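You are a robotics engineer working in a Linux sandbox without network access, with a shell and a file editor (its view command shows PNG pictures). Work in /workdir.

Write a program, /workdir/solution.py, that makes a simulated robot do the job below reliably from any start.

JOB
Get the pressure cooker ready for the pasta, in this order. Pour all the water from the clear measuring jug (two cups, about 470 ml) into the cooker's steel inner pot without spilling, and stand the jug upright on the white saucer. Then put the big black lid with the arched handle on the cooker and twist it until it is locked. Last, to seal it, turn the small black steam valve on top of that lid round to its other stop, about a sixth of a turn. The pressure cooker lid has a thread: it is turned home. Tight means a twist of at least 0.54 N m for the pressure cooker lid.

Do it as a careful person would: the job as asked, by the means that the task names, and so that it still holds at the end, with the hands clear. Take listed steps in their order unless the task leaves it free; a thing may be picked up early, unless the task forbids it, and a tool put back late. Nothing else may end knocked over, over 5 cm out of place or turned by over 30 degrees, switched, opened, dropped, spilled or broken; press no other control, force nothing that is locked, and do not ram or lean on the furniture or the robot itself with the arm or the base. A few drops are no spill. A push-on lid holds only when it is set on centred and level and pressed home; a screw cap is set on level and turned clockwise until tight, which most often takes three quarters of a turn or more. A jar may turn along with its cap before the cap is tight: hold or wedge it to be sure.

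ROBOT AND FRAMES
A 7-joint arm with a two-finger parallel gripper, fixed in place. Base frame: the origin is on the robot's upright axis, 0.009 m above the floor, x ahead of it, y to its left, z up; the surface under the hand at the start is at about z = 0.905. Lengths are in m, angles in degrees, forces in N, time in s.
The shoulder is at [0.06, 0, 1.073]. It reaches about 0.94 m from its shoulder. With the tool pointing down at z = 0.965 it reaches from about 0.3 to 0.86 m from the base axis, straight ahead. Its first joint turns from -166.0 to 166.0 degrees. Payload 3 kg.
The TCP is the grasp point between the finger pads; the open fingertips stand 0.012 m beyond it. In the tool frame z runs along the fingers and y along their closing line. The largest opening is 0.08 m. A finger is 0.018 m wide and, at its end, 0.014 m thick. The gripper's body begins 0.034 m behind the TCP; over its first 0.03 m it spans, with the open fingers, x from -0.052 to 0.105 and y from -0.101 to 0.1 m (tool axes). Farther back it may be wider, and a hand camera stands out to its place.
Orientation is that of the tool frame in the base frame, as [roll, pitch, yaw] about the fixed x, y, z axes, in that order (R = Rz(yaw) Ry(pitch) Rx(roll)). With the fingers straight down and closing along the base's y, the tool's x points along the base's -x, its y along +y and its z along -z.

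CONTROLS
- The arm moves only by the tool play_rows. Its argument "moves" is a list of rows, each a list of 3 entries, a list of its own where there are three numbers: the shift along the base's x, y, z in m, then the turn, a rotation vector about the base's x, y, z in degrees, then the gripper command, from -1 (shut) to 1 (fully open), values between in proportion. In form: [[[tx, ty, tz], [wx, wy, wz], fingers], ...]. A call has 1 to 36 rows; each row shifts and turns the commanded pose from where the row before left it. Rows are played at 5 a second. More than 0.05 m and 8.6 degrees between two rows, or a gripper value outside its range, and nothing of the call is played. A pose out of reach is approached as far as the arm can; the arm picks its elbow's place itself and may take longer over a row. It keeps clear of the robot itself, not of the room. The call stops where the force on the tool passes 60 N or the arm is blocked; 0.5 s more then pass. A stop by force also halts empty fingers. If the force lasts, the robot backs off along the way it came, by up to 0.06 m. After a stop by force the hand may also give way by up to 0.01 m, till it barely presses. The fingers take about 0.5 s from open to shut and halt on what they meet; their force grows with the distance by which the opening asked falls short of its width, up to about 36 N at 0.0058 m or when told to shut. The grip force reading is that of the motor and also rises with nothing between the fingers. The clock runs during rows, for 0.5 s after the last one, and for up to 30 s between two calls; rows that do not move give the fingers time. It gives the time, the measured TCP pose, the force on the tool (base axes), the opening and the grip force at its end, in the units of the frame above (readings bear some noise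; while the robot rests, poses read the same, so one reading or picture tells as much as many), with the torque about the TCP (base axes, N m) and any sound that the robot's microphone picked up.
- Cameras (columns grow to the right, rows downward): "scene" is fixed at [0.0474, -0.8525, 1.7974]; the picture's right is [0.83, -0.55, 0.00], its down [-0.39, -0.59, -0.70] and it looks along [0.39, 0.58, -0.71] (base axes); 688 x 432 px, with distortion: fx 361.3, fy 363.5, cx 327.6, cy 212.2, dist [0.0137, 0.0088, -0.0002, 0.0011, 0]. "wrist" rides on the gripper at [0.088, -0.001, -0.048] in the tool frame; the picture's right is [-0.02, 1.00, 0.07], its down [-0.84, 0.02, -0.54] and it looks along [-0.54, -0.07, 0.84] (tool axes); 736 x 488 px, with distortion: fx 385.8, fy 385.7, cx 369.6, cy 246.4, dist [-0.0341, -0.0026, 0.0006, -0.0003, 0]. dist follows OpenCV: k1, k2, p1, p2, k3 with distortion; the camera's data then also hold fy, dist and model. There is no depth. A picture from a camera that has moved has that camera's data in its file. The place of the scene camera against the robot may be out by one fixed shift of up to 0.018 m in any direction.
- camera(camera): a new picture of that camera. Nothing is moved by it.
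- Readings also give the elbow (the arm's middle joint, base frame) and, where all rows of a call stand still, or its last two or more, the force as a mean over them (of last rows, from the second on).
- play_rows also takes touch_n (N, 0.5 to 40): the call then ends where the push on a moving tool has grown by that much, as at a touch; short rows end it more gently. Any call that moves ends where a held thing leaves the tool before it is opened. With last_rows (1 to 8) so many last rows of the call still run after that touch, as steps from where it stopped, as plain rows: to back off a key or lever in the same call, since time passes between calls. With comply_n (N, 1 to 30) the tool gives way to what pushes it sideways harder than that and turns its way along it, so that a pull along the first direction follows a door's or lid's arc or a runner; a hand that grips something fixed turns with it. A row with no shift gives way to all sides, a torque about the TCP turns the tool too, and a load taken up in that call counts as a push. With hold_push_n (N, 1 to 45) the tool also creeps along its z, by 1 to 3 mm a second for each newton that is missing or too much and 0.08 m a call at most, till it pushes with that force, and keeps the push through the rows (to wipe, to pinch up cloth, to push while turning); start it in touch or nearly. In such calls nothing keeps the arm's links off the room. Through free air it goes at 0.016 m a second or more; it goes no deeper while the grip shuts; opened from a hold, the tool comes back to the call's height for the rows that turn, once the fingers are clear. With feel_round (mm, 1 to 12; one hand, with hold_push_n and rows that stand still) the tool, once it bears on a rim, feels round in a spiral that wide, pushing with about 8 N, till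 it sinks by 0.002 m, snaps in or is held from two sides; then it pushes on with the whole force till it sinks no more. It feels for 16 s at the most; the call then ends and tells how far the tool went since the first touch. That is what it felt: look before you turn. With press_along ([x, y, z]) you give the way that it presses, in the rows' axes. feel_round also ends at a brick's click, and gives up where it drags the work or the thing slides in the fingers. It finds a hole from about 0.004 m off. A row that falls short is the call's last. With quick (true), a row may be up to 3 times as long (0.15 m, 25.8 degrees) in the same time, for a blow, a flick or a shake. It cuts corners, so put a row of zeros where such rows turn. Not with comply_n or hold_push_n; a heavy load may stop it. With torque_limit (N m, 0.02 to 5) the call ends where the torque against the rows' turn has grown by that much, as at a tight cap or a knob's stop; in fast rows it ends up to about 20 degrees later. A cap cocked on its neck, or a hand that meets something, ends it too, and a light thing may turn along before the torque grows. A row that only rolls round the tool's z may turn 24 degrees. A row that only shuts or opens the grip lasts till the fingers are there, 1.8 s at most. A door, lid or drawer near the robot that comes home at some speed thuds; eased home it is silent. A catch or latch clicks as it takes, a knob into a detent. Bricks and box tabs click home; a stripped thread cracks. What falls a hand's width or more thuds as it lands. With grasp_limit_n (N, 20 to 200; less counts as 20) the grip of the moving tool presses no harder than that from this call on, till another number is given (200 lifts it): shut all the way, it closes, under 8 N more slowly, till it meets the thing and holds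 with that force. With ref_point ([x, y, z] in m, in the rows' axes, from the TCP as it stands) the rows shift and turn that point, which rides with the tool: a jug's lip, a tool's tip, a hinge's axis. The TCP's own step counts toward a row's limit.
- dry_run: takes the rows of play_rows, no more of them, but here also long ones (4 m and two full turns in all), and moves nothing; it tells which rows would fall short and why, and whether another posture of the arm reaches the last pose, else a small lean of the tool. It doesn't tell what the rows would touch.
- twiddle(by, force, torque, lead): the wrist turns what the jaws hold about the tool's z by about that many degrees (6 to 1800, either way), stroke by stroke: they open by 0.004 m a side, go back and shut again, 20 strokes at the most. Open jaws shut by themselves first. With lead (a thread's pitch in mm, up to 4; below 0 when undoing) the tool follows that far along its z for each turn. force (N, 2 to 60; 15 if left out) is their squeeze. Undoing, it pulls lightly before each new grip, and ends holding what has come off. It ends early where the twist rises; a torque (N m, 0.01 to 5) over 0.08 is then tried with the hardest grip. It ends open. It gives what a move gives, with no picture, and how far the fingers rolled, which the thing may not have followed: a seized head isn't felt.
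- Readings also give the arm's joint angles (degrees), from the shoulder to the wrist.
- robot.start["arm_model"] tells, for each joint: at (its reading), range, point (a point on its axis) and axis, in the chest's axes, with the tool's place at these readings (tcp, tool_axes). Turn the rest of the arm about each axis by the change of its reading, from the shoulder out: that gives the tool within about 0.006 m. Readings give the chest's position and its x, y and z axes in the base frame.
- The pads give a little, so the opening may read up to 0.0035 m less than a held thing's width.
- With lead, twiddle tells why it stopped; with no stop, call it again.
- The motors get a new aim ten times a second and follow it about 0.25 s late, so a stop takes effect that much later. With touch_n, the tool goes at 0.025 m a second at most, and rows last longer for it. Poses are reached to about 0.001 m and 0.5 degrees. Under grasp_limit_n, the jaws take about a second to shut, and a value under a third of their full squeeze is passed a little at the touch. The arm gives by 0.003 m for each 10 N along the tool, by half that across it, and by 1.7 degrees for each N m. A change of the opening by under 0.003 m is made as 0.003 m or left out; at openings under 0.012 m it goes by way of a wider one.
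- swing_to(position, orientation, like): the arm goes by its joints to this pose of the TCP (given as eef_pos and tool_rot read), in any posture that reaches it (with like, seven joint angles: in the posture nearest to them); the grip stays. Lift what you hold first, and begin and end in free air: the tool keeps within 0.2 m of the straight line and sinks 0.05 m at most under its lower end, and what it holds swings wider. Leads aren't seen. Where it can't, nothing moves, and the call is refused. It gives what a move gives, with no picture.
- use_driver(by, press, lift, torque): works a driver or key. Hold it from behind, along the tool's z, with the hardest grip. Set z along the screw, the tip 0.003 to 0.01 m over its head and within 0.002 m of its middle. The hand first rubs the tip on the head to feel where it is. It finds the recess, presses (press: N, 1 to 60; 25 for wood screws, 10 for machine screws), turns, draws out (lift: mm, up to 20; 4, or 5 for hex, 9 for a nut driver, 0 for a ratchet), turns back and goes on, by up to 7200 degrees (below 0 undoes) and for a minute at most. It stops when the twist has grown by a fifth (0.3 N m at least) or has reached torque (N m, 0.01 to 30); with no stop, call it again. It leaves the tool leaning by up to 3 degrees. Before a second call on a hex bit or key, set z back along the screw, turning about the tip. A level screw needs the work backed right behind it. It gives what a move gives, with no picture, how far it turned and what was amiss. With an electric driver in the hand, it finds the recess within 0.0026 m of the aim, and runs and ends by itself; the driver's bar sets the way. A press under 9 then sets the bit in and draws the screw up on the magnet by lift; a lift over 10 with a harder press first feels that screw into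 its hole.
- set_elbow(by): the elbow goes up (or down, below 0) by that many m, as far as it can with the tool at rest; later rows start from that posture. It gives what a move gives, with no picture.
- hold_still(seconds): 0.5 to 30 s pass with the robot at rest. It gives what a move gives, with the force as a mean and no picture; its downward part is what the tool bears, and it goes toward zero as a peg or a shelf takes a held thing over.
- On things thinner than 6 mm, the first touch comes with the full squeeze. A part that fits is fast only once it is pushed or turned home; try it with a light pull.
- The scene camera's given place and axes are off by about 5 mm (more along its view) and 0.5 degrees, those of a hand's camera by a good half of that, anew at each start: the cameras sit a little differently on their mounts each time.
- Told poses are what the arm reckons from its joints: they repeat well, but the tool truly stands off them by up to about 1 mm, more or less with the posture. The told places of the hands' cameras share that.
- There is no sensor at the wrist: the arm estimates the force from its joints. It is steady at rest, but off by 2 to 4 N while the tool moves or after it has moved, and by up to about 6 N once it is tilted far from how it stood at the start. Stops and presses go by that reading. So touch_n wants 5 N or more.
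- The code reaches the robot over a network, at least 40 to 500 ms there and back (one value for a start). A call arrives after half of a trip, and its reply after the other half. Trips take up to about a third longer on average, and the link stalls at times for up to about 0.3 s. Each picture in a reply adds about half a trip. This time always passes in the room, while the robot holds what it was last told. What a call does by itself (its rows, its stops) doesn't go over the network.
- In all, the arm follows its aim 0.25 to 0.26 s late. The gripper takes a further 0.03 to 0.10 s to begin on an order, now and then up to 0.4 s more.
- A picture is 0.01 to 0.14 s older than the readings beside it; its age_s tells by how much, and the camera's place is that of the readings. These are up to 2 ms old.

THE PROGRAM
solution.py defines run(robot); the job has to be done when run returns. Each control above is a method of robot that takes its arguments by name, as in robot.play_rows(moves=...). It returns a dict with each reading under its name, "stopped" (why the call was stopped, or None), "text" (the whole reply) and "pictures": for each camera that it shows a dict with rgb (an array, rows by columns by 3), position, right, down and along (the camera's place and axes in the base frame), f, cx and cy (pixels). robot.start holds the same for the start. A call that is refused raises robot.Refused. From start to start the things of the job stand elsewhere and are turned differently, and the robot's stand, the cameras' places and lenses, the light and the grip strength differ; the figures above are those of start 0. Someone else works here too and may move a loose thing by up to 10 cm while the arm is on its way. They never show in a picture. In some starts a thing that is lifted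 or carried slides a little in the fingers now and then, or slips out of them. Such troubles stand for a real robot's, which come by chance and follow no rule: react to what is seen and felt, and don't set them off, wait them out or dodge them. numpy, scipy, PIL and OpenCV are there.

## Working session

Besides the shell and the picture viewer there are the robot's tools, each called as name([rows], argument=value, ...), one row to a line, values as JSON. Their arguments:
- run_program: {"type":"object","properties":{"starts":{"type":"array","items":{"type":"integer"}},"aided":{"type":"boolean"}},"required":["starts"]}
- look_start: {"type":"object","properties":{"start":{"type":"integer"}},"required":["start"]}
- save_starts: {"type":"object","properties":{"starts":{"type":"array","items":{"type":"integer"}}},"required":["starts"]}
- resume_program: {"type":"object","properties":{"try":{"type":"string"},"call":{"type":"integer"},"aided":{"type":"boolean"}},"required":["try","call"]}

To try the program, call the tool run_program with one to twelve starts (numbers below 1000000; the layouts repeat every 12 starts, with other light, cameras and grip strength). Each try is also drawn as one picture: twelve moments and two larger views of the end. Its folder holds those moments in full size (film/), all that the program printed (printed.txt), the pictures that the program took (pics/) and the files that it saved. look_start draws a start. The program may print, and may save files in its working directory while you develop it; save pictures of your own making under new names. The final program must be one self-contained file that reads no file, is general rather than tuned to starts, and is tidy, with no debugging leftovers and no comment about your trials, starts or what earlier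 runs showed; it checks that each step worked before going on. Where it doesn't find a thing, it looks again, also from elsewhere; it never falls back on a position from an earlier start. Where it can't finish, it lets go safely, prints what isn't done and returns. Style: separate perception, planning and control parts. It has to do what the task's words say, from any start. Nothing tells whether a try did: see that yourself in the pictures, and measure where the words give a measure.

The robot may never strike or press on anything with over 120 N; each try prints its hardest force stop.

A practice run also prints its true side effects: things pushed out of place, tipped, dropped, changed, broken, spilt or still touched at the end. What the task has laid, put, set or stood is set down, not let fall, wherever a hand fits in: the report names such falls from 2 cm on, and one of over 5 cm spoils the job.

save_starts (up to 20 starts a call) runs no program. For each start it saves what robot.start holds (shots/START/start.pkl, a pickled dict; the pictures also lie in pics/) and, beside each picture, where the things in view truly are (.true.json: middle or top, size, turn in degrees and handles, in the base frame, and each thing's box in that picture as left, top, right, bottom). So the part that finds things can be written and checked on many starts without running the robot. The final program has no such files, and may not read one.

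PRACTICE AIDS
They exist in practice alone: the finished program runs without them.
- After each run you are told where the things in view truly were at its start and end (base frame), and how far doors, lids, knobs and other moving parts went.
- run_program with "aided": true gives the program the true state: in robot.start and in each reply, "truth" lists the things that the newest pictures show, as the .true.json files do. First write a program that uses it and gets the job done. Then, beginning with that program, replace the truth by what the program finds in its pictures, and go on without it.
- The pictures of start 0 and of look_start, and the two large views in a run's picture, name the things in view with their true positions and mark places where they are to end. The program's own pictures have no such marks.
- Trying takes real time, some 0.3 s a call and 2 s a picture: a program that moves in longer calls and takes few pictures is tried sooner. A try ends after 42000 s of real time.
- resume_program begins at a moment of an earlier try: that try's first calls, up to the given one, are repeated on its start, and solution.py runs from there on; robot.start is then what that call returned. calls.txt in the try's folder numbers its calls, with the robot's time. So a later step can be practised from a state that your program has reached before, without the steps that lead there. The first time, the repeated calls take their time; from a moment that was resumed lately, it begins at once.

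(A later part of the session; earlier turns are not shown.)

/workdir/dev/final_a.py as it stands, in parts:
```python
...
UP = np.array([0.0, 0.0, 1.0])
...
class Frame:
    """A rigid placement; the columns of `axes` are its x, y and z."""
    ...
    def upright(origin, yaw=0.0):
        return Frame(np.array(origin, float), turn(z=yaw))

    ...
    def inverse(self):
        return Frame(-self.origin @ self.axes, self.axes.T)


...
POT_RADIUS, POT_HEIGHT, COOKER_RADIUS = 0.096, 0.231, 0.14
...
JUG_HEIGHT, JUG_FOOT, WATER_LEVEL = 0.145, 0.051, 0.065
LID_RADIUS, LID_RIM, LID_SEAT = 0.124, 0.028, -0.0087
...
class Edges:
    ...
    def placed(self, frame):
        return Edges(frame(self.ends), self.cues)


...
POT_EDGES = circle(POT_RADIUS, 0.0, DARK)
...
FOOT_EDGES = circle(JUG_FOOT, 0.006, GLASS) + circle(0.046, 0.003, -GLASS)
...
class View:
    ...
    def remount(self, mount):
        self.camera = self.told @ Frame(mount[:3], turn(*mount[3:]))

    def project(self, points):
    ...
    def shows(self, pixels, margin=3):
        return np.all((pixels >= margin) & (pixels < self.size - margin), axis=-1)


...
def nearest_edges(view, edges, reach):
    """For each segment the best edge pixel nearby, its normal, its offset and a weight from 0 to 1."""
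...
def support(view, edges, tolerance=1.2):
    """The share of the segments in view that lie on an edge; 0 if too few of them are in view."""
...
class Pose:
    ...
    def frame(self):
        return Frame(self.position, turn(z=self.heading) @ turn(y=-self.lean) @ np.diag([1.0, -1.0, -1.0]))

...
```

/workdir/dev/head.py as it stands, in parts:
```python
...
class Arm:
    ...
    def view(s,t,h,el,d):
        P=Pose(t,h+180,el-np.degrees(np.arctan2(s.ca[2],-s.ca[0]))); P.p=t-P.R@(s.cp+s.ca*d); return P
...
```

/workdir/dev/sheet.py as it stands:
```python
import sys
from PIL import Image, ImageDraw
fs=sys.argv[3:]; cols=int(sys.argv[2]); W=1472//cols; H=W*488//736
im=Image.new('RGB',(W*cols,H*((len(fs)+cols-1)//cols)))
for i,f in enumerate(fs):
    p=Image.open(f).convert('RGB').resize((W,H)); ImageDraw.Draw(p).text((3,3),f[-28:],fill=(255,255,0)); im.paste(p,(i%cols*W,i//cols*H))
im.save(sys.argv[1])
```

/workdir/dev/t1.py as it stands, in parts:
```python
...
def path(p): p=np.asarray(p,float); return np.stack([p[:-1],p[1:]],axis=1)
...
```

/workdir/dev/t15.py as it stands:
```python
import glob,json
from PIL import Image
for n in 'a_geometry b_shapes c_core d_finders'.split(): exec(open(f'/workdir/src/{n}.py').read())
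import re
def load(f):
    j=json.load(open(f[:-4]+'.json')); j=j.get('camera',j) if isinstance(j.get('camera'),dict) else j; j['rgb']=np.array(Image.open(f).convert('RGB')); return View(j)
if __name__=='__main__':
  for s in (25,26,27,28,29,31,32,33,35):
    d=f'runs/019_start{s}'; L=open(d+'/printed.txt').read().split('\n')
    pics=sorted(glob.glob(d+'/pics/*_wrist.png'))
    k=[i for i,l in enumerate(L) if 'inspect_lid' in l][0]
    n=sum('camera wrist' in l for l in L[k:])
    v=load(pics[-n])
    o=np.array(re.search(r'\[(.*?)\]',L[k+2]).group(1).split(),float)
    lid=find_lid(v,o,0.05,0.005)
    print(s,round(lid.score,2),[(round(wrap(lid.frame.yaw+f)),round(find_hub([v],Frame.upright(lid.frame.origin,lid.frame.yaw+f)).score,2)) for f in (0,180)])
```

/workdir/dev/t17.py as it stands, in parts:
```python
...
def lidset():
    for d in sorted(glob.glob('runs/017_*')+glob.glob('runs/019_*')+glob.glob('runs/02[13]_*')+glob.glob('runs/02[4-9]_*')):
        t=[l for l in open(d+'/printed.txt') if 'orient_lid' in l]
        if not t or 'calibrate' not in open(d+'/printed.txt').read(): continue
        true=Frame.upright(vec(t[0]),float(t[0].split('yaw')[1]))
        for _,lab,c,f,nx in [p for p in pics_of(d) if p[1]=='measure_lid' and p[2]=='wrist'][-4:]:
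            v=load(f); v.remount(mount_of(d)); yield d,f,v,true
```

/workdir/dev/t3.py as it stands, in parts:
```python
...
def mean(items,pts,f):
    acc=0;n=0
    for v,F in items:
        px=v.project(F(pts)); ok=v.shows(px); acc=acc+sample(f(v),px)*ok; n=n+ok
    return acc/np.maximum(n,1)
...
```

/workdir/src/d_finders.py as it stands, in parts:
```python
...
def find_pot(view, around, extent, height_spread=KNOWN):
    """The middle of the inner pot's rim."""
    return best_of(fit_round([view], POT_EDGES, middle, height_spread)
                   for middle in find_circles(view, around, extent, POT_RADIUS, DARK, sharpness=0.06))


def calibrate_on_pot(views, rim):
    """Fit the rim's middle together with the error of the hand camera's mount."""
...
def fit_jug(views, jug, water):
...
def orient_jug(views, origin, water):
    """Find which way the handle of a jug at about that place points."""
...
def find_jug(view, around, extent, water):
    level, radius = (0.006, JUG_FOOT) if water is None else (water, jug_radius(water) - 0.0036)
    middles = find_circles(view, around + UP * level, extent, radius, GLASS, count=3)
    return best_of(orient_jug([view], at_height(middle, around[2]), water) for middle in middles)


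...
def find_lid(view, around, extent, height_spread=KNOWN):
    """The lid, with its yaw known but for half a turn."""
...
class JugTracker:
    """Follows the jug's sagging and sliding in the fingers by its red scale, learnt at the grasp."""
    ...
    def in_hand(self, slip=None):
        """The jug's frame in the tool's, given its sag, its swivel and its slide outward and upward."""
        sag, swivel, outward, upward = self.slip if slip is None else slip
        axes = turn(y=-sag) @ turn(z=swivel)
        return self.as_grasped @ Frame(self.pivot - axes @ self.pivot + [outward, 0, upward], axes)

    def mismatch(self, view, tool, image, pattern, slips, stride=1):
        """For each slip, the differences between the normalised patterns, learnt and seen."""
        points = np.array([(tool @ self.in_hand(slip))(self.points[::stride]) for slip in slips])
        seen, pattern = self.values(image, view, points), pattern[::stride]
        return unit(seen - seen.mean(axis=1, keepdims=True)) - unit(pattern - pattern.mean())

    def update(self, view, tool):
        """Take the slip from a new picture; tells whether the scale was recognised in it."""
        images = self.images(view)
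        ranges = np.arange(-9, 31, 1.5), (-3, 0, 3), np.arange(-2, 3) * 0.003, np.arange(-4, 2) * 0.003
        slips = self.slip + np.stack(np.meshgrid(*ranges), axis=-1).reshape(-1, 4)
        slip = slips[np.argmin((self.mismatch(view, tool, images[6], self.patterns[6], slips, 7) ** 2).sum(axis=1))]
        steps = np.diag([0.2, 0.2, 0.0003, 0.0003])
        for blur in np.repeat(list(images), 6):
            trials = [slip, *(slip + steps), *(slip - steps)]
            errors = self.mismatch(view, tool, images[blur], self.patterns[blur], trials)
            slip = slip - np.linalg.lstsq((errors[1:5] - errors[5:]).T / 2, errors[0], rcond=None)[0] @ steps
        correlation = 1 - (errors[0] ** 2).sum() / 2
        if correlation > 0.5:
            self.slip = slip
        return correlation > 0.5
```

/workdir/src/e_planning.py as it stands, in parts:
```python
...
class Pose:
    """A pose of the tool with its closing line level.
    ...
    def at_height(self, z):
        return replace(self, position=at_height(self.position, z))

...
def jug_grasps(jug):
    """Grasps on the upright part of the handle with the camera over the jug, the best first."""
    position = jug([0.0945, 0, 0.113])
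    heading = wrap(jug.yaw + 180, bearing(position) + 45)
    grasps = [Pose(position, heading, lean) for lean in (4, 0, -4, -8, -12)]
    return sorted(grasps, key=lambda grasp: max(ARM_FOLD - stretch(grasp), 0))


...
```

View /tmp/s37.png

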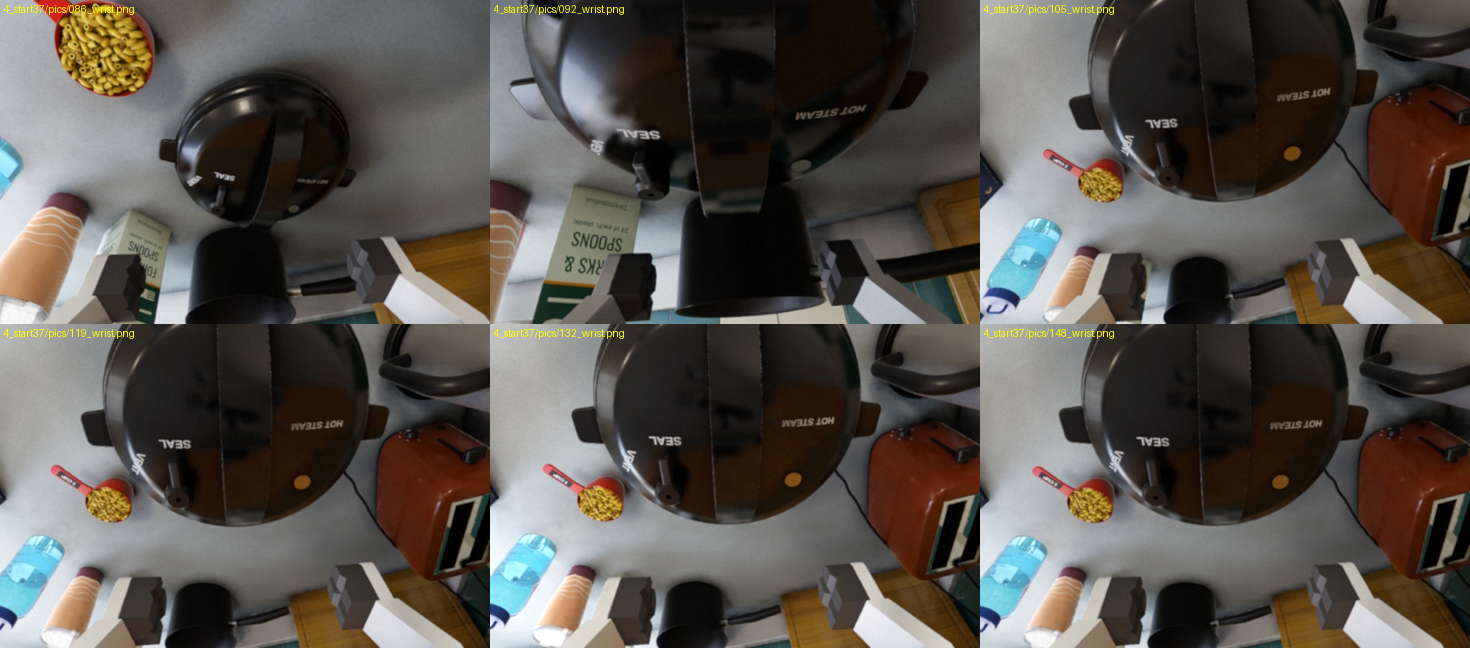

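```bash
cd /workdir && cat > dev/t20.py <<'E'
exec(open('/workdir/dev/t17.py').read())
def setup(d,rim):
    fs=sorted(glob.glob(d+'/pics/*_wrist.png'))
    vs=[load(f) for f in fs[2:5]]
    pot,mount=calibrate_on_pot(vs,find_pot(vs[1],np.array(rim),0.05,0.01).frame.origin)
    print(d,pot.frame.origin.round(4).tolist(),round(pot.score,2),mount)
    def V(n):
        v=load(f'{d}/pics/{n:03d}_wrist.png' if isinstance(n,int) else n); v.remount(mount); return v
    return pot.frame.origin,V,fs
def show(n,s): print(n,s.frame.origin.round(4).tolist(),round(s.frame.yaw,1),round(s.score,2))
E
cat > /tmp/a.py <<'E'
exec(open('/workdir/dev/t20.py').read())
rim,V,fs=setup('runs/024_start37',[0.486,0.288,1.141])
show(80,find_pot(V(80),rim,0.14))
for n in (84,86): show(n,find_lid(V(n),np.array([0.856,0.163,rim[2]-POT_HEIGHT]),0.15))
seat=rim+UP*LID_SEAT; print(seat)
for n in (105,119,132,148): show(n,find_lid(V(n),seat,0.05,0.005))
rim,V,fs=setup('runs/024_start48',[0.59,-0.153,1.136])
vs=[load(f) for f in fs[2:5]]; pot,m=calibrate_on_pot(vs,rim); print([support(v,POT_EDGES.placed(pot.frame)) for v in vs],fs[:9]); show(1,find_pot(load(fs[1]),np.array([0.45,-0.3,1.141]),0.6,0.01))
rim,V,fs=setup('runs/024_start44',[0.554,-0.211,1.152])
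print([f[-13:-10] for f in fs])
for f in fs[18:]:
    v=V(f); n=f[-13:-10]
    print(n,v.camera.origin,end=' ')
    p=find_pot(v,rim,0.14)
    if p.score>0.5: show('pot',p); continue
    show('lid',find_lid(v,rim+UP*LID_SEAT,0.05,0.005))
E
python3 /tmp/a.py; sed -n 66,118p runs/024_start44/calls.txt | tr '\n' ';'
```

```text
runs/024_start37 [0.485, 0.2894, 1.1416] 0.96 [-0.002  0.001 -0.001 -0.16   0.308  0.027]
80 [0.4846, 0.2898, 1.1416] 0.0 0.99
84 [0.8564, 0.1647, 0.9106] 72.4 0.72
86 [0.8557, 0.1646, 0.9106] 72.4 0.65
[0.485 0.289 1.133]
105 [0.4874, 0.2985, 1.1334] 83.1 0.72
119 [0.4874, 0.295, 1.1325] 82.6 0.73
132 [0.4859, 0.2951, 1.1324] 82.5 0.75
148 [0.486, 0.2946, 1.1326] 81.2 0.79
runs/024_start48 [0.5901, -0.152, 1.1359] 0.97 [-0.002 -0.001 -0.011 -0.098  0.018 -0.019]
[1.0, 1.0, 0.9722222222222222] ['runs/024_start48/pics/000_wrist.png', 'runs/024_start48/pics/003_wrist.png', 'runs/024_start48/pics/006_wrist.png', 'runs/024_start48/pics/009_wrist.png', 'runs/024_start48/pics/011_wrist.png', 'runs/024_start48/pics/016_wrist.png', 'runs/024_start48/pics/019_wrist.png', 'runs/024_start48/pics/021_wrist.png', 'runs/024_start48/pics/024_wrist.png']
1 [0.5958, -0.1505, 1.1256] 0.0 0.99
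runs/024_start44 [0.5537, -0.2111, 1.1522] 0.99 [-0.003 -0.     0.006  0.062  0.355  0.105]
['000', '003', '006', '008', '011', '015', '018', '021', '023', '026', '029', '033', '038', '043', '048', '056', '060', '063', '065', '073', '077', '080', '084', '086', '092', '099', '102', '105', '108', '113', '125', '137', '140', '145', '147', '153', '155', '160', '163', '168', '170', '176', '178']
065 [ 0.029 -0.389  1.141] lid [0.3797, -0.3851, 1.1435] 0.0 0.0
073 [-0.092 -0.399  1.277] lid [0.3797, -0.3851, 1.1435] 0.0 0.0
077 [ 0.155 -0.261  1.464] lid [0.3736, -0.3889, 1.1463] -193.6 0.1
080 [ 0.475 -0.173  1.391] pot [0.5537, -0.2107, 1.1523] 0.0 1.0
084 [ 0.404 -0.473  1.261] lid [0.5618, -0.2663, 1.1453] -0.0 0.0
086 [ 0.512 -0.39   1.23 ] lid [0.5249, -0.2506, 1.1435] 0.0 0.0
092 [ 0.622 -0.445  1.086] lid [0.3797, -0.3851, 1.1435] 0.0 0.0
099 [ 0.115 -0.275  1.463] lid [0.3777, -0.3924, 1.1395] -220.5 0.11
102 [ 0.47  -0.187  1.392] pot [0.5536, -0.2112, 1.1522] 0.0 1.0
105 [ 0.402 -0.488  1.26 ] lid [0.5237, -0.2512, 1.1438] -0.0 0.0
108 [ 0.499 -0.4    1.23 ] lid [0.5496, -0.2488, 1.1436] 0.0 0.0
113 [ 0.622 -0.445  1.087] lid [0.3797, -0.3851, 1.1435] 0.0 0.0
125 [ 0.514 -0.129  1.401] lid [0.5552, -0.2114, 1.144] 22.0 0.72
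137 [ 0.423 -0.185  1.338] lid [0.5693, -0.2156, 1.1431] -202.0 0.61
140 [ 0.41  -0.211  1.338] lid [0.5608, -0.2168, 1.1369] -229.7 0.17
145 [ 0.424 -0.187  1.339] lid [0.5694, -0.2156, 1.1433] -201.9 0.64
147 [ 0.409 -0.21   1.338] lid [0.5598, -0.2169, 1.1428] -192.3 0.18
153 [ 0.423 -0.186  1.339] lid [0.5476, -0.2019, 1.1381] -198.2 0.38
155 [ 0.41  -0.211  1.338] lid [0.56, -0.2189, 1.1432] -195.7 0.18
160 [ 0.423 -0.186  1.338] lid [0.5467, -0.2008, 1.1392] -196.7 0.43
163 [ 0.409 -0.211  1.337] lid [0.5592, -0.2192, 1.146] -203.6 0.23
168 [ 0.423 -0.186  1.339] lid [0.5463, -0.2002, 1.1394] -196.5 0.4
170 [ 0.41  -0.212  1.338] lid [0.5605, -0.2168, 1.1386] -186.6 0.21
176 [ 0.423 -0.186  1.338] lid [0.5694, -0.2156, 1.1432] -201.9 0.61
178 [ 0.409 -0.211  1.337] lid [0.5602, -0.2148, 1.1402] -227.1 0.19
66 152.5 s play_rows;67 152.8 s camera;68 155.4 s set_elbow;69 155.7 s dry_run;70 157.9 s play_rows;71 159.0 s set_elbow;72 159.4 s camera;73 163.2 s play_rows;74 164.4 s play_rows;75 166.8 s play_rows;76 167.9 s set_elbow;77 171.8 s play_rows;78 172.1 s camera;79 173.1 s camera;80 177.1 s play_rows;81 177.5 s camera;82 178.8 s set_elbow;83 181.7 s play_rows;84 182.0 s camera;85 184.4 s play_rows;86 184.8 s camera;87 186.9 s set_elbow;88 187.3 s dry_run;89 189.5 s play_rows;90 190.6 s set_elbow;91 190.9 s camera;92 195.0 s play_rows;93 196.9 s play_rows;94 203.2 s play_rows;95 207.6 s play_rows;96 213.6 s play_rows;97 215.0 s play_rows;98 216.6 s play_rows;99 218.6 s play_rows;100 218.9 s camera;101 220.6 s set_elbow;102 222.2 s play_rows;103 225.3 s play_rows;104 226.9 s play_rows;105 234.0 s play_rows;106 236.8 s play_rows;107 238.2 s play_rows;108 240.1 s play_rows;109 241.2 s set_elbow;110 244.8 s play_rows;111 245.2 s camera;112 247.2 s play_rows;113 247.6 s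 camera;114 249.6 s play_rows;115 251.2 s play_rows;116 252.3 s set_elbow;117 254.3 s play_rows;118 254.7 s camera;
```

```bash
cd /workdir && python3 dev/sheet.py /tmp/s40.png 3 runs/024_start40/pics/{021,034,055,063}_wrist.png $(ls runs/025_start40/pics/*_wrist.png | sed -n '12p;16p'); cat dev/prelude.py; cat > /tmp/a.py <<'E'
exec(open('/workdir/dev/t20.py').read())
rim,V,fs=setup('runs/024_start40',[0.507,0.203,1.151])
c=rim[2]-POT_HEIGHT
j=find_jug(V(18),np.array([0.4,-0.2,c]),0.6,WATER_LEVEL); show(18,j); print(j.water)
j=find_jug(V(21),j.frame.origin,0.14,WATER_LEVEL); show(21,j); print(j.water)
j=orient_jug([V(21),V(24),V(26)],j.frame.origin,j.water); show('o',j); print(j.water)
show(30,fit_jug([V(30)],j.frame,j.water)); show(34,fit_jug([V(34)],j.frame,j.water))
E
python3 /tmp/a.py; sed -n '/Done: find the saucer/,/Done: pour/p' runs/025_start40/printed.txt | grep -v "TRUE pot" | grep -v "TRUE lid"| grep -v "^[0-9]" | cut -c1-120
```

```text
def _job(robot, rim, mount, heading):
    robot.start = dict(robot.start)
    robot.start['pictures'] = {**robot.camera(camera='wrist')['pictures'], **robot.camera(camera='scene')['pictures']}
    job = Job(robot); job.arm.note(robot.start, heading)
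    job.rim = np.array(rim); job.arm.mount = np.array(mount); job.counter = job.rim[2] - POT_HEIGHT
    return job
runs/024_start40 [0.5071, 0.2023, 1.15] 0.97 [-0.001  0.001 -0.006 -0.26   0.152  0.043]
18 [0.3901, -0.0991, 0.919] -41.0 0.61
0.06494796975048035
21 [0.3893, -0.0985, 0.919] -40.0 0.53
0.06460251032370026
o [0.3892, -0.0985, 0.9191] -41.0 0.54
0.06512785642100755
30 [0.3888, -0.0988, 0.9191] -41.1 0.62
34 [0.3888, -0.0984, 0.9191] -41.1 0.58
Done: find the saucer.
      TRUE jug [0.404, -0.112, 0.992] -41.0 0 [0.92, 1.065] [0.162, 0.12, 0.145]
   find_jug [ 0.39   -0.0988  0.9197] yaw -40.9 score 0.58 water 0.0649
      TRUE jug [0.404, -0.112, 0.992] -41.0 0 [0.92, 1.065] [0.162, 0.12, 0.145]
   find_jug [ 0.8665 -0.2279  0.9197] yaw -86.8 score 0.37 water 0.0520
      TRUE jug [0.404, -0.112, 0.992] -41.0 0 [0.92, 1.065] [0.162, 0.12, 0.145]
   find_jug [ 0.3893 -0.0988  0.9197] yaw -40.8 score 0.57 water 0.0647
      TRUE jug [0.404, -0.112, 0.992] -41.0 0 [0.92, 1.065] [0.162, 0.12, 0.145]
      TRUE jug [0.404, -0.112, 0.992] -41.0 0 [0.92, 1.065] [0.162, 0.12, 0.145]
   orient_jug [ 0.389  -0.0984  0.9197] yaw -41.0 score 0.55 water 0.0652
      TRUE jug [0.404, -0.112, 0.992] -41.0 0 [0.92, 1.065] [0.162, 0.12, 0.145]
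   fit_jug [ 0.3886 -0.0989  0.9197] yaw -41.0 score 0.58 water 0.0640
      TRUE jug [0.405, -0.112, 0.992] -41.0 0 [0.92, 1.065] [0.162, 0.12, 0.145]
   fit_jug [ 0.3886 -0.0989  0.9196] yaw -40.2 score 0.56 water 0.0640
      TRUE jug [0.379, -0.089, 1.282] -41.0 24 [1.183, 1.381] [0.162, 0.12, 0.145]
   track True [ 0.3 -0.1  0.8  0.7] 0.95
      TRUE jug [0.631, 0.012, 1.298] 124.0 25 [1.198, 1.398] [0.162, 0.12, 0.145]
   track True [ 0.4 -0.1  0.8  0. ] 0.65
   find_pot [0.5067 0.2038 1.1507] yaw 0.0 score 0.82
      TRUE jug [0.631, 0.012, 1.297] 124.0 25 [1.197, 1.398] [0.162, 0.12, 0.145]
   find_pot [0.509  0.216  1.1507] yaw 0.0 score 0.87
      TRUE jug [0.42, 0.331, 1.276] 125.0 24 [1.176, 1.376] [0.162, 0.12, 0.145]
   find_pot [0.5092 0.2158 1.1507] yaw 0.0 score 0.99
      TRUE jug [0.42, 0.331, 1.276] 125.0 24 [1.176, 1.376] [0.162, 0.12, 0.145]
   track True [ 0.4 -0.4  0.4 -0.5] 0.86
      TRUE jug [0.461, 0.269, 1.277] -56.0 105 [1.18, 1.375] [0.162, 0.12, 0.145]
   track True [ 0.5 -0.2  0.3  0. ] 0.95
   support 0.9268
Done: pour the water into the pot.
```

View /tmp/s40.png

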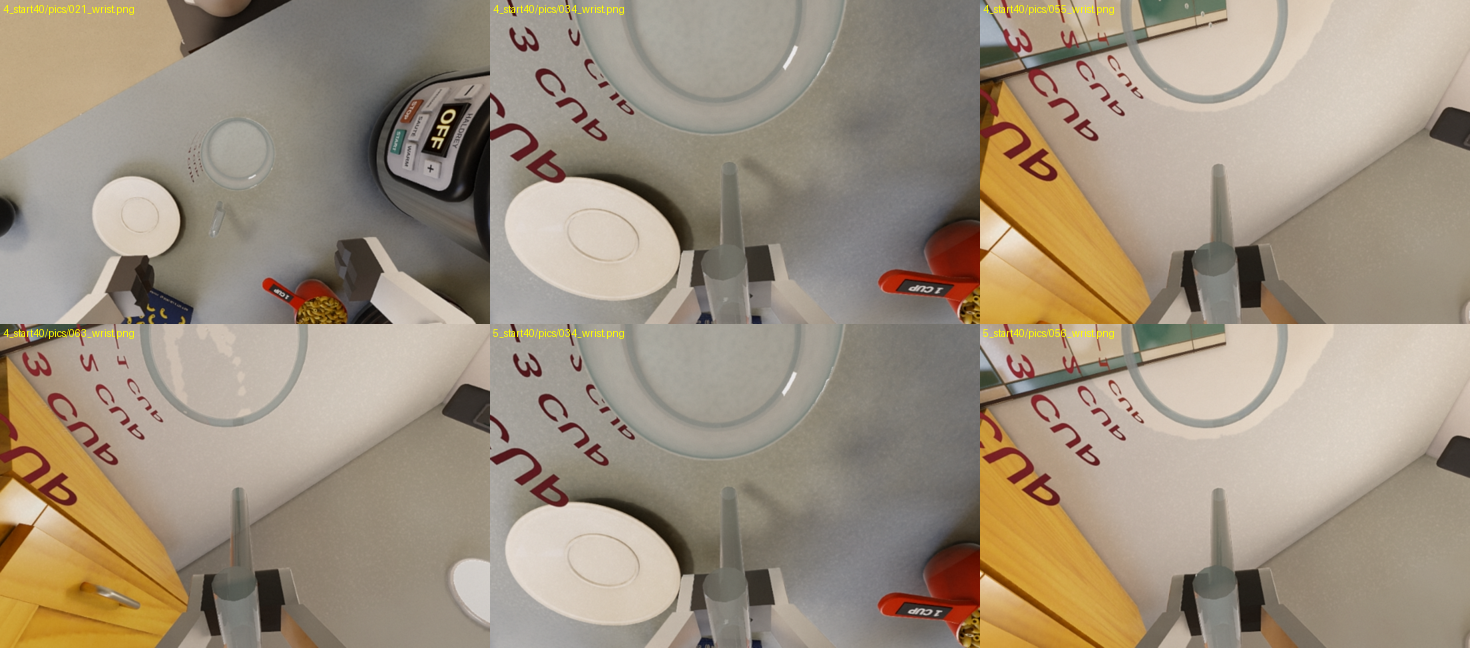

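```bash
cd /workdir && cat > /tmp/a.py <<'E'
exec(open('/workdir/dev/t20.py').read())
import pickle
rim,V,fs=setup('runs/024_start40',[0.507,0.203,1.151])
print(json.load(open(fs[0][:-4]+'.json')).keys())
c=rim[2]-POT_HEIGHT
j=find_jug(V(21),np.array([0.39,-0.1,c]),0.14,WATER_LEVEL)
j=orient_jug([V(21),V(24),V(26)],j.frame.origin,j.water)
held=fit_jug([V(34)],j.frame,j.water); show(34,held); print(held.water)
exec(open('src/e_planning.py').read())
g=jug_grasps(j.frame)[0]; cam=g.frame.inverse()@V(34).told
tool=lambda n: V(n).told@cam.inverse()
t=JugTracker(V(34),held.frame,tool(34))
for n in (39,43,47,55,59,63,66):
    ok=t.update(V(n),tool(n)); f=tool(n)@t.in_hand()
    e=FOOT_EDGES.placed(f); _,_,off,w=nearest_edges(V(n),e,8); seen=V(n).shows(V(n).project(e.middles))
    print(n,ok,t.slip*[1,1,1000,1000],np.degrees(np.arccos(f.axes[2,2])).round(1),support(V(n),e,4),seen.mean(),np.percentile(off[seen&(w>.5)],[10,50,90]))
E
python3 /tmp/a.py
```

```text
runs/024_start40 [0.5071, 0.2023, 1.15] 0.97 [-0.001  0.001 -0.006 -0.26   0.152  0.043]
dict_keys(['position', 'right', 'down', 'along', 'f', 'cx', 'cy', 'fy', 'dist', 'model', 'age_s'])
34 [0.3888, -0.0984, 0.9191] -41.1 0.58
0.06377889944691088
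39 True [ 0.465  0.031 -0.01   0.064] 23.7 0.11122669408350815 0.5625 [0.876 4.712 6.982]Traceback (most recent call last):
  File "/tmp/a.py", line 16, in <module>
    print(n,ok,t.slip*[1,1,1000,1000],np.degrees(np.arccos(f.axes[2,2])).round(1),support(V(n),e,4),seen.mean(),np.percentile(off[seen&(w>.5)],[10,50,90]))
                                                                                                                ~~~~~~~~~~~~~^^^^^^^^^^^^^^^^^^^^^^^^^^^^^
    return _quantile_unchecked(
        a, q, axis, out, overwrite_input, method, keepdims, weights)
    return _ureduce(a,
                    func=_quantile_ureduce_func,
    ...<5 lines>...
                    overwrite_input=overwrite_input,
                    method=method)
    r = func(a, **kwargs)
    result = _quantile(arr,
                       quantiles=q,
    ...<2 lines>...
                       out=out,
                       weights=wgt)
    slices_having_nans = np.isnan(arr[-1, ...])
                                  ~~~^^^^^^^^^
IndexError: index -1 is out of bounds for axis 0 with size 0
```

```bash
cd /workdir && sed -i 's/np.percentile(off\[seen&(w>.5)\],\[10,50,90\]))/round(1-(t.mismatch(V(n),tool(n),t.images(V(n))[1.5],t.patterns[1.5],[t.slip])[0]**2).sum()\/2,2))/' /tmp/a.py && python3 /tmp/a.py; python3 dev/sheet.py /tmp/s40.png 3 runs/024_start40/pics/{039,043,047}_wrist.png
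```

```text
runs/024_start40 [0.5071, 0.2023, 1.15] 0.97 [-0.001  0.001 -0.006 -0.26   0.152  0.043]
dict_keys(['position', 'right', 'down', 'along', 'f', 'cx', 'cy', 'fy', 'dist', 'model', 'age_s'])
34 [0.3888, -0.0984, 0.9191] -41.1 0.58
0.06377889944691088
39 True [ 0.465  0.031 -0.01   0.064] 23.7 0.11122669408350815 0.5625 0.95
43 True [  0.839  -1.099   0.616 -26.514] 24.2 0.028063718010397518 0.5902777777777778 0.63
47 True [  0.567  -1.294   0.889 -26.378] 23.5 0.07390994117373512 0.5833333333333334 0.66
55 True [  0.934  -1.909   0.958 -24.606] 105.4 0.1885224183400472 0.5833333333333334 0.75
59 True [  0.819  -1.907   0.899 -24.645] 110.5 0.15591537384759813 0.5833333333333334 0.75
63 True [  0.645  -1.878   0.831 -24.76 ] 116.7 0.07585254169645764 0.5833333333333334 0.77
66 True [  0.298  -2.09    1.182 -25.013] 0.4 0.08038567361377534 0.5833333333333334 0.73
```

View /tmp/s40.png

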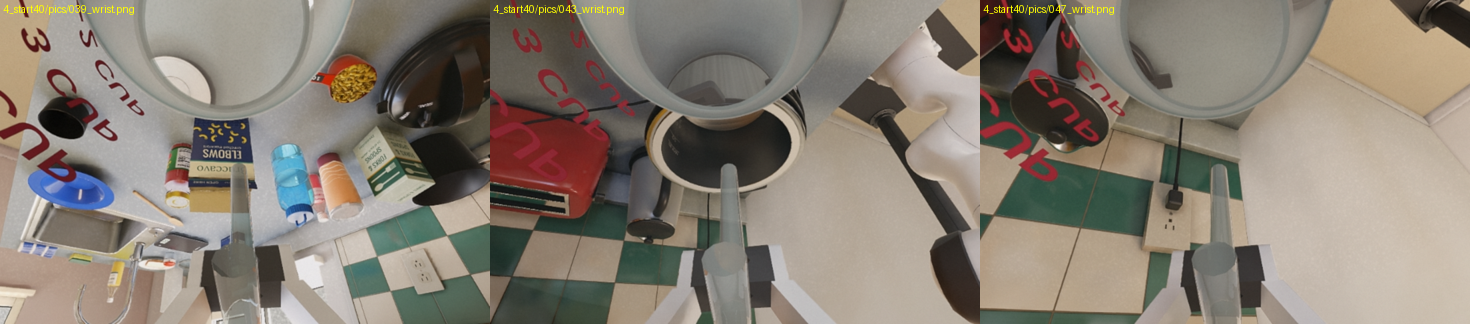

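```bash
cd /workdir && cat > dev/t21.py <<'E'
exec(open('/workdir/dev/t20.py').read())
exec(open('src/e_planning.py').read())
import pickle, os, io, contextlib
from multiprocessing import Pool
def prep(d):
    try:
        fs=sorted(glob.glob(d+'/pics/*_wrist.png'))
        vs=[load(f) for f in fs[:30]]
        # calibration views: middle one is the first camera lower than 1.42 that shows the pot
        best=None
        for i in range(2,8):
            v=vs[i+1]; c=v.camera; tgt=c(UP*0.22)
            p=find_pot(v,tgt,0.05,0.01)
            if p.score<0.7: continue
            pot,m=calibrate_on_pot(vs[i:i+3],p.frame.origin)
            for u in vs: u.remount(np.zeros(6))
            if pot.score>0.8: best=(pot.frame.origin,m); break
        rim,m=best; cz=rim[2]-POT_HEIGHT
        for v in vs: v.remount(m)
        k=next(i for i,v in enumerate(vs) if v.camera.origin[2]<cz+0.18)
        o=at_height(vs[k].camera.origin,cz)
        j=find_jug(vs[k-4],o,0.1,WATER_LEVEL); j=orient_jug(vs[k-4:k-1],j.frame.origin,j.water)
        held=fit_jug([vs[k]],j.frame,j.water)
        g=jug_grasps(j.frame)[0]
        return dict(d=d,fs=fs,k=k,rim=rim,m=m,jug=(held.frame.origin,held.frame.yaw),water=j.water,score=j.score,g=(g.position,g.heading,g.lean))
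    except Exception as e: print(d,repr(e))
if not os.path.exists('/workdir/dev/prep.pkl') or os.environ.get('PREP'):
    ds=sorted(glob.glob('runs/017_*')+glob.glob('runs/019_*')+glob.glob('runs/02[4-9]_*')+glob.glob('runs/03*'))
    P=[p for p in map(prep,ds) if p]; pickle.dump(P,open('/workdir/dev/prep.pkl','wb'))
P=pickle.load(open('/workdir/dev/prep.pkl','rb'))
E
cat > /tmp/a.py <<'E'
exec(open('/workdir/dev/t21.py').read())
def mk(w,clip,cap):
    def images(view):
        red=view.tone@np.array(w,np.float32)
        if clip is not None: red=np.maximum(red,clip)
        red=np.minimum(cv2.morphologyEx(red,cv2.MORPH_TOPHAT,np.ones((41,41),np.uint8)),cap)
        return {b:cv2.GaussianBlur(red,(0,0),b) for b in (6,3,1.5)}
    return staticmethod(images)
def mk2(cap):
    def images(view):
        t=view.tone; red=np.maximum(np.minimum(t[...,0]-t[...,1],2*(t[...,2]-t[...,1])+0.5*(t[...,0]-t[...,1])),0)
        red=np.minimum(cv2.morphologyEx(red,cv2.MORPH_TOPHAT,np.ones((41,41),np.uint8)),cap)
        return {b:cv2.GaussianBlur(red,(0,0),b) for b in (6,3,1.5)}
    return staticmethod(images)
cues={'rg':mk([1,-1,0],None,.6),'mag':mk([.5,-1,.5],0,.4),'mag2':mk([.35,-1,.65],0,.35),'min':mk2(.6)}
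for p in P:
    k=p['k']; vs=[load(f) for f in p['fs'][k:k+8]]
    for v in vs: v.remount(p['m'])
    cam=Pose(*p['g']).frame.inverse()@vs[0].told; out=[]
    for n,c in cues.items():
        JugTracker.images=c
        t=JugTracker(vs[0],Frame.upright(*p['jug']),vs[0].told@cam.inverse()); cs=[];sl=[]
        for v in vs[1:]:
            tool=v.told@cam.inverse(); t.update(v,tool); sl.append(t.slip[3]*1000)
            cs.append(1-(t.mismatch(v,tool,t.images(v)[1.5],t.patterns[1.5],[t.slip])[0]**2).sum()/2)
        out.append(f'{n} {min(cs):.2f} {np.mean(cs):.2f} [{min(sl):5.1f} {max(sl):4.1f}]')
    print(p['d'][5:],round(p['score'],2),' | '.join(out))
E
time python3 /tmp/a.py
```

```text
017_start24 0.76 rg 0.90 0.96 [ -0.5 -0.0] | mag 0.89 0.96 [ -0.5  0.1] | mag2 0.85 0.94 [ -0.7  0.1] | min 0.77 0.89 [ -1.5  0.2]
017_start30 0.75 rg 0.83 0.92 [ -0.2  0.2] | mag 0.82 0.93 [ -0.0  0.3] | mag2 0.76 0.89 [ -0.3  0.4] | min 0.18 0.59 [-27.0  0.2]
019_start25 0.69 rg 0.84 0.92 [ -0.3  0.1] | mag 0.84 0.93 [ -0.1  0.0] | mag2 0.83 0.92 [ -0.1 -0.0] | min 0.74 0.90 [ -0.2 -0.0]
019_start26 0.72 rg 0.78 0.93 [ -0.4 -0.1] | mag 0.83 0.93 [ -0.3 -0.0] | mag2 -0.00 0.45 [-26.4  0.1] | min 1.00 1.00 [-69.5 -9.5]
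019_start27 0.86 rg 0.79 0.85 [ -0.4  0.0] | mag 0.69 0.84 [ -0.7  0.1] | mag2 0.28 0.61 [ -1.5  0.0] | min -0.15 0.28 [-42.5  0.3]
019_start28 0.78 rg 0.74 0.87 [ -0.0  0.3] | mag 0.73 0.87 [ -0.1  0.2] | mag2 0.74 0.87 [ -0.1  0.2] | min 0.65 0.77 [ -0.1  0.7]
019_start29 0.78 rg 0.81 0.88 [ -0.1  0.1] | mag 0.77 0.87 [ -0.2  0.2] | mag2 0.42 0.73 [ -0.9  0.2] | min -0.08 0.04 [  0.0  0.0]
019_start31 0.77 rg 0.74 0.88 [ -0.2  0.0] | mag 0.88 0.92 [ -0.2  0.0] | mag2 0.84 0.91 [ -0.3 -0.0] | min 0.88 0.93 [ -0.3 -0.0]
019_start32 0.74 rg 0.87 0.93 [ -0.1  0.1] | mag 0.86 0.93 [ -0.1  0.1] | mag2 0.86 0.93 [ -0.1  0.2] | min 0.86 0.92 [  0.0  0.2]
019_start33 0.76 rg 0.83 0.88 [ -0.1  0.2] | mag 0.84 0.89 [ -0.1  0.2] | mag2 0.79 0.88 [ -0.1  0.2] | min 0.70 0.80 [-24.3  0.2]
019_start34 0.64 rg -0.09 0.31 [-22.1 -0.8] | mag -0.07 0.46 [-22.2 -0.7] | mag2 -0.06 0.48 [-27.9 -0.8] | min -0.05 0.48 [-26.7 -0.7]
019_start35 0.82 rg 0.86 0.91 [ -0.2  0.0] | mag 0.83 0.89 [ -0.2 -0.1] | mag2 0.23 0.61 [ -1.0 -0.0] | min -0.18 0.03 [  0.0  0.0]
019_start36 0.86 rg -0.07 0.32 [-25.3 -0.2] | mag -0.04 0.47 [-24.7 -0.2] | mag2 -0.04 0.48 [-24.6 -0.2] | min -0.03 0.48 [-24.5 -0.2]
024_start37 0.69 rg 0.84 0.92 [ -0.4  0.1] | mag 0.82 0.93 [ -0.1  0.1] | mag2 0.79 0.91 [ -0.2  0.0] | min 0.16 0.47 [ -0.5  0.1]
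024_start38 0.81 rg 0.82 0.90 [ -0.2  0.2] | mag 0.92 0.94 [ -0.2 -0.1] | mag2 0.85 0.93 [ -0.3 -0.1] | min 0.75 0.89 [ -0.2  0.5]
024_start39 0.72 rg 0.71 0.82 [ -0.8 -0.0] | mag 0.69 0.83 [ -0.9  0.0] | mag2 0.60 0.77 [-27.7  0.1] | min 0.32 0.58 [ -1.5  0.0]
024_start40 0.55 rg 0.63 0.75 [-26.5  0.1] | mag 0.76 0.90 [ -0.0  0.2] | mag2 0.81 0.90 [ -0.0  0.2] | min 0.81 0.91 [ -0.0  0.2]
024_start41 0.75 rg 0.80 0.89 [ -0.1  0.0] | mag 0.89 0.93 [ -0.2 -0.0] | mag2 0.92 0.95 [ -0.2 -0.0] | min 0.94 0.95 [ -0.2 -0.0]
024_start42 0.64 rg 0.85 0.92 [ -0.1  0.1] | mag 0.84 0.94 [ -0.1  0.0] | mag2 0.82 0.95 [ -0.2  0.0] | min 0.77 0.93 [ -0.4 -0.0]
024_start43 0.67 rg 0.80 0.88 [ -0.3  0.2] | mag 0.79 0.90 [ -0.2  0.1] | mag2 0.76 0.88 [ -0.3  0.1] | min 0.71 0.85 [ -0.2  0.1]
024_start44 0.76 rg 0.82 0.90 [ -0.4 -0.2] | mag 0.86 0.92 [ -0.4 -0.2] | mag2 0.85 0.91 [ -0.4 -0.2] | min 0.84 0.91 [ -0.3 -0.2]
024_start45 0.74 rg 0.72 0.88 [ -0.6 -0.0] | mag 0.86 0.92 [ -0.3 -0.0] | mag2 0.81 0.92 [ -0.4 -0.0] | min 0.77 0.88 [ -0.6 -0.1]
024_start46 0.76 rg 0.83 0.89 [ -0.2  0.1] | mag 0.90 0.93 [ -0.2  0.1] | mag2 0.90 0.94 [ -0.1  0.1] | min 0.89 0.93 [ -0.1  0.0]
024_start47 0.79 rg 0.82 0.89 [ -0.1  0.1] | mag 0.90 0.94 [ -0.1  0.1] | mag2 0.91 0.94 [ -0.2  0.0] | min 0.87 0.93 [ -0.1 -0.0]
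024_start48 0.69 rg 0.86 0.92 [ -0.2  0.0] | mag 0.90 0.94 [ -0.2  0.1] | mag2 0.91 0.94 [ -0.2  0.0] | min 0.87 0.92 [ -0.2  0.1]
025_start37 0.71 rg 0.84 0.92 [ -0.3 -0.0] | mag 0.82 0.93 [ -0.2  0.0] | mag2 0.79 0.91 [ -0.4 -0.0] | min 0.13 0.45 [ -0.5  0.0]
025_start40 0.56 rg 0.65 0.85 [ -0.1  0.1] | mag 0.77 0.89 [ -0.1  0.1] | mag2 0.81 0.89 [ -0.2  0.1] | min 0.80 0.90 [ -0.2  0.1]
025_start44 0.73 rg 0.83 0.90 [ -0.3 -0.1] | mag 0.87 0.92 [ -0.3 -0.1] | mag2 0.86 0.91 [ -0.3 -0.1] | min 0.85 0.91 [ -0.3 -0.1]
025_start47 0.77 rg 0.82 0.89 [ -0.1  0.1] | mag 0.90 0.94 [ -0.2  0.1] | mag2 0.91 0.94 [ -0.2  0.0] | min 0.87 0.93 [ -0.3 -0.0]
real	3m44.490s
user	3m30.821s
sys	0m13.236s
```

```bash
cd /workdir && python3 - <<'E'
p='src/d_finders.py'; s=open(p).read()
a=s.index('    def update(self, view, tool):')
s=s[:a]+'''    def refine(self, view, tool, images, slip, blurs):
        """The best slip near the given one, with its correlation."""
        steps = np.diag([0.2, 0.2, 0.0003, 0.0003])
        for blur in np.repeat(blurs, 6):
            trials = [slip, *(slip + steps), *(slip - steps)]
            errors = self.mismatch(view, tool, images[blur], self.patterns[blur], trials)
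            slip = slip - np.linalg.lstsq((errors[1:5] - errors[5:]).T / 2, errors[0], rcond=None)[0] @ steps
        # The scale's rows look alike, so a slide of over half a row isn't believed.
        return slip, (1 - (errors[0] ** 2).sum() / 2) * (abs(slip - self.slip)[2:].max() < 0.014)

    def update(self, view, tool):
        """Take the slip from a new picture; tells whether the scale was recognised in it."""
        images = self.images(view)
        ranges = np.arange(-9, 31, 1.5), (-3, 0, 3), np.arange(-2, 3) * 0.003, np.arange(-4, 2) * 0.003
        slips = self.slip + np.stack(np.meshgrid(*ranges), axis=-1).reshape(-1, 4)
        rough = slips[np.argmin((self.mismatch(view, tool, images[6], self.patterns[6], slips, 7) ** 2).sum(axis=1))]
        slip, correlation = max(self.refine(view, tool, images, self.slip, (3, 1.5)),
                                self.refine(view, tool, images, rough, (6, 3, 1.5)), key=lambda fit: fit[1])
        if correlation > 0.5:
            self.slip = slip
        return correlation > 0.5


'''
open(p,'w').write(s)
E
nproc; cat > /tmp/a.py <<'E'
exec(open('/workdir/dev/t21.py').read())
import sys
def mk(w,clip,cap):
    def images(view):
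        red=view.tone@np.array(w,np.float32)
        if clip is not None: red=np.maximum(red,np.percentile(red,clip))
        red=np.minimum(cv2.morphologyEx(red,cv2.MORPH_TOPHAT,np.ones((41,41),np.uint8)),cap)
        return {b:cv2.GaussianBlur(red,(0,0),b) for b in (6,3,1.5)}
    return staticmethod(images)
cues={'rg':mk([1,-1,0],None,.6),'m7':mk([.7,-1,.3],None,.5),'m6':mk([.6,-1,.4],None,.45)}
for p in P:
    if p['d'][-11:] in ('019_start34','019_start36'): continue
    k=p['k']; vs=[load(f) for f in p['fs'][k:k+8]]
    for v in vs: v.remount(p['m'])
    cam=Pose(*p['g']).frame.inverse()@vs[0].told; out=[]
    for n,c in cues.items():
        JugTracker.images=c; rng=np.random.default_rng(1)
        t=JugTracker(vs[0],Frame.upright(*p['jug']),vs[0].told@cam.inverse()); cs=[];sl=[];bad=0
        for v in vs[1:]:
            tool=v.told@cam.inverse(); t.update(v,tool); sl.append(t.slip[3]*1000)
            cs.append(1-(t.mismatch(v,tool,t.images(v)[1.5],t.patterns[1.5],[t.slip])[0]**2).sum()/2)
            good=t.slip; t.slip=good-[rng.uniform(0,20),rng.uniform(-2,2),rng.uniform(-.004,.004),rng.uniform(-.01,0)]; t.update(v,tool)
            bad+=abs(t.slip-good)[0]>1 or abs(t.slip-good)[2:].max()>.002; t.slip=good
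        out.append(f'{n} {min(cs):.2f} {np.mean(cs):.2f} [{min(sl):5.1f} {max(sl):4.1f}] {bad}')
    print(p['d'][5:],' | '.join(out))
E
time python3 /tmp/a.py
```

```text
2
017_start24 rg 0.90 0.96 [ -0.5 -0.0] 0 | m7 0.90 0.96 [ -0.4  0.0] 0 | m6 0.90 0.96 [ -0.5  0.0] 0
017_start30 rg 0.83 0.92 [ -0.2  0.2] 0 | m7 0.83 0.93 [ -0.1  0.2] 0 | m6 0.83 0.93 [ -0.1  0.2] 0
019_start25 rg 0.84 0.92 [ -0.3  0.1] 0 | m7 0.84 0.92 [ -0.2  0.1] 0 | m6 0.83 0.92 [ -0.2  0.0] 0
019_start26 rg 0.78 0.93 [ -0.4 -0.1] 0 | m7 0.82 0.94 [ -0.3 -0.1] 0 | m6 0.81 0.93 [ -0.3 -0.0] 0
019_start27 rg 0.79 0.85 [ -0.4  0.0] 0 | m7 0.79 0.86 [ -0.4  0.0] 0 | m6 0.74 0.85 [ -0.4  0.0] 0
019_start28 rg 0.74 0.87 [ -0.0  0.3] 0 | m7 0.75 0.88 [ -0.1  0.2] 0 | m6 0.75 0.87 [ -0.1  0.2] 0
019_start29 rg 0.81 0.88 [ -0.1  0.1] 0 | m7 0.83 0.89 [ -0.1  0.1] 0 | m6 0.78 0.88 [ -0.1  0.1] 0
019_start31 rg 0.74 0.88 [ -0.2  0.0] 0 | m7 0.83 0.90 [ -0.2 -0.0] 0 | m6 0.85 0.90 [ -0.1  0.0] 0
019_start32 rg 0.87 0.93 [ -0.1  0.1] 0 | m7 0.87 0.93 [ -0.1  0.1] 0 | m6 0.86 0.93 [ -0.1  0.1] 0
019_start33 rg 0.83 0.88 [ -0.1  0.3] 0 | m7 0.84 0.89 [ -0.1  0.3] 0 | m6 0.84 0.89 [ -0.0  0.3] 0
019_start35 rg 0.86 0.91 [ -0.2  0.0] 0 | m7 0.87 0.92 [ -0.2 -0.1] 0 | m6 0.86 0.92 [ -0.2 -0.1] 0
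024_start37 rg 0.84 0.92 [ -0.4  0.1] 0 | m7 0.84 0.93 [ -0.2  0.1] 0 | m6 0.84 0.93 [ -0.1  0.1] 0
024_start38 rg 0.82 0.90 [ -0.2  0.2] 0 | m7 0.89 0.93 [ -0.2  0.1] 0 | m6 0.91 0.93 [ -0.2 -0.0] 0
024_start39 rg 0.71 0.82 [ -0.8 -0.0] 0 | m7 0.68 0.83 [ -0.8 -0.0] 0 | m6 0.66 0.82 [ -0.8 -0.0] 0
024_start40 rg 0.62 0.86 [ -0.1  0.2] 0 | m7 0.69 0.89 [ -0.0  0.2] 0 | m6 0.71 0.89 [ -0.0  0.2] 0
024_start41 rg 0.80 0.89 [ -0.1  0.0] 0 | m7 0.85 0.91 [ -0.1 -0.0] 0 | m6 0.86 0.92 [ -0.1  0.0] 0
024_start42 rg 0.85 0.92 [ -0.1  0.1] 0 | m7 0.85 0.93 [ -0.1  0.0] 0 | m6 0.85 0.93 [ -0.1  0.0] 0
024_start43 rg 0.80 0.88 [ -0.3  0.2] 0 | m7 0.81 0.90 [ -0.3  0.2] 0 | m6 0.81 0.90 [ -0.3  0.2] 0
024_start44 rg 0.82 0.90 [ -0.3 -0.2] 0 | m7 0.87 0.91 [ -0.4 -0.2] 0 | m6 0.87 0.91 [ -0.4 -0.2] 0
024_start45 rg 0.72 0.88 [ -0.6 -0.0] 0 | m7 0.79 0.90 [ -0.4 -0.0] 0 | m6 0.82 0.91 [ -0.3 -0.0] 0
024_start46 rg 0.83 0.89 [ -0.2  0.1] 0 | m7 0.88 0.91 [ -0.2  0.1] 0 | m6 0.88 0.91 [ -0.2  0.1] 0
024_start47 rg 0.82 0.89 [ -0.1  0.1] 0 | m7 0.87 0.92 [ -0.1  0.1] 0 | m6 0.88 0.92 [ -0.1  0.1] 0
024_start48 rg 0.86 0.92 [ -0.2  0.0] 0 | m7 0.88 0.92 [ -0.2  0.1] 0 | m6 0.88 0.92 [ -0.2  0.1] 0
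025_start37 rg 0.84 0.92 [ -0.4 -0.0] 0 | m7 0.84 0.92 [ -0.2 -0.0] 0 | m6 0.84 0.92 [ -0.2  0.0] 0
025_start40 rg 0.65 0.85 [ -0.1  0.1] 0 | m7 0.71 0.87 [ -0.1  0.1] 0 | m6 0.74 0.87 [ -0.1  0.1] 0
025_start44 rg 0.83 0.90 [ -0.3 -0.1] 0 | m7 0.87 0.92 [ -0.3 -0.1] 0 | m6 0.87 0.91 [ -0.3 -0.1] 0
025_start47 rg 0.82 0.89 [ -0.1  0.1] 0 | m7 0.87 0.92 [ -0.1  0.1] 0 | m6 0.88 0.92 [ -0.1  0.1] 0
real	4m19.852s
user	4m4.591s
sys	0m17.503s
```

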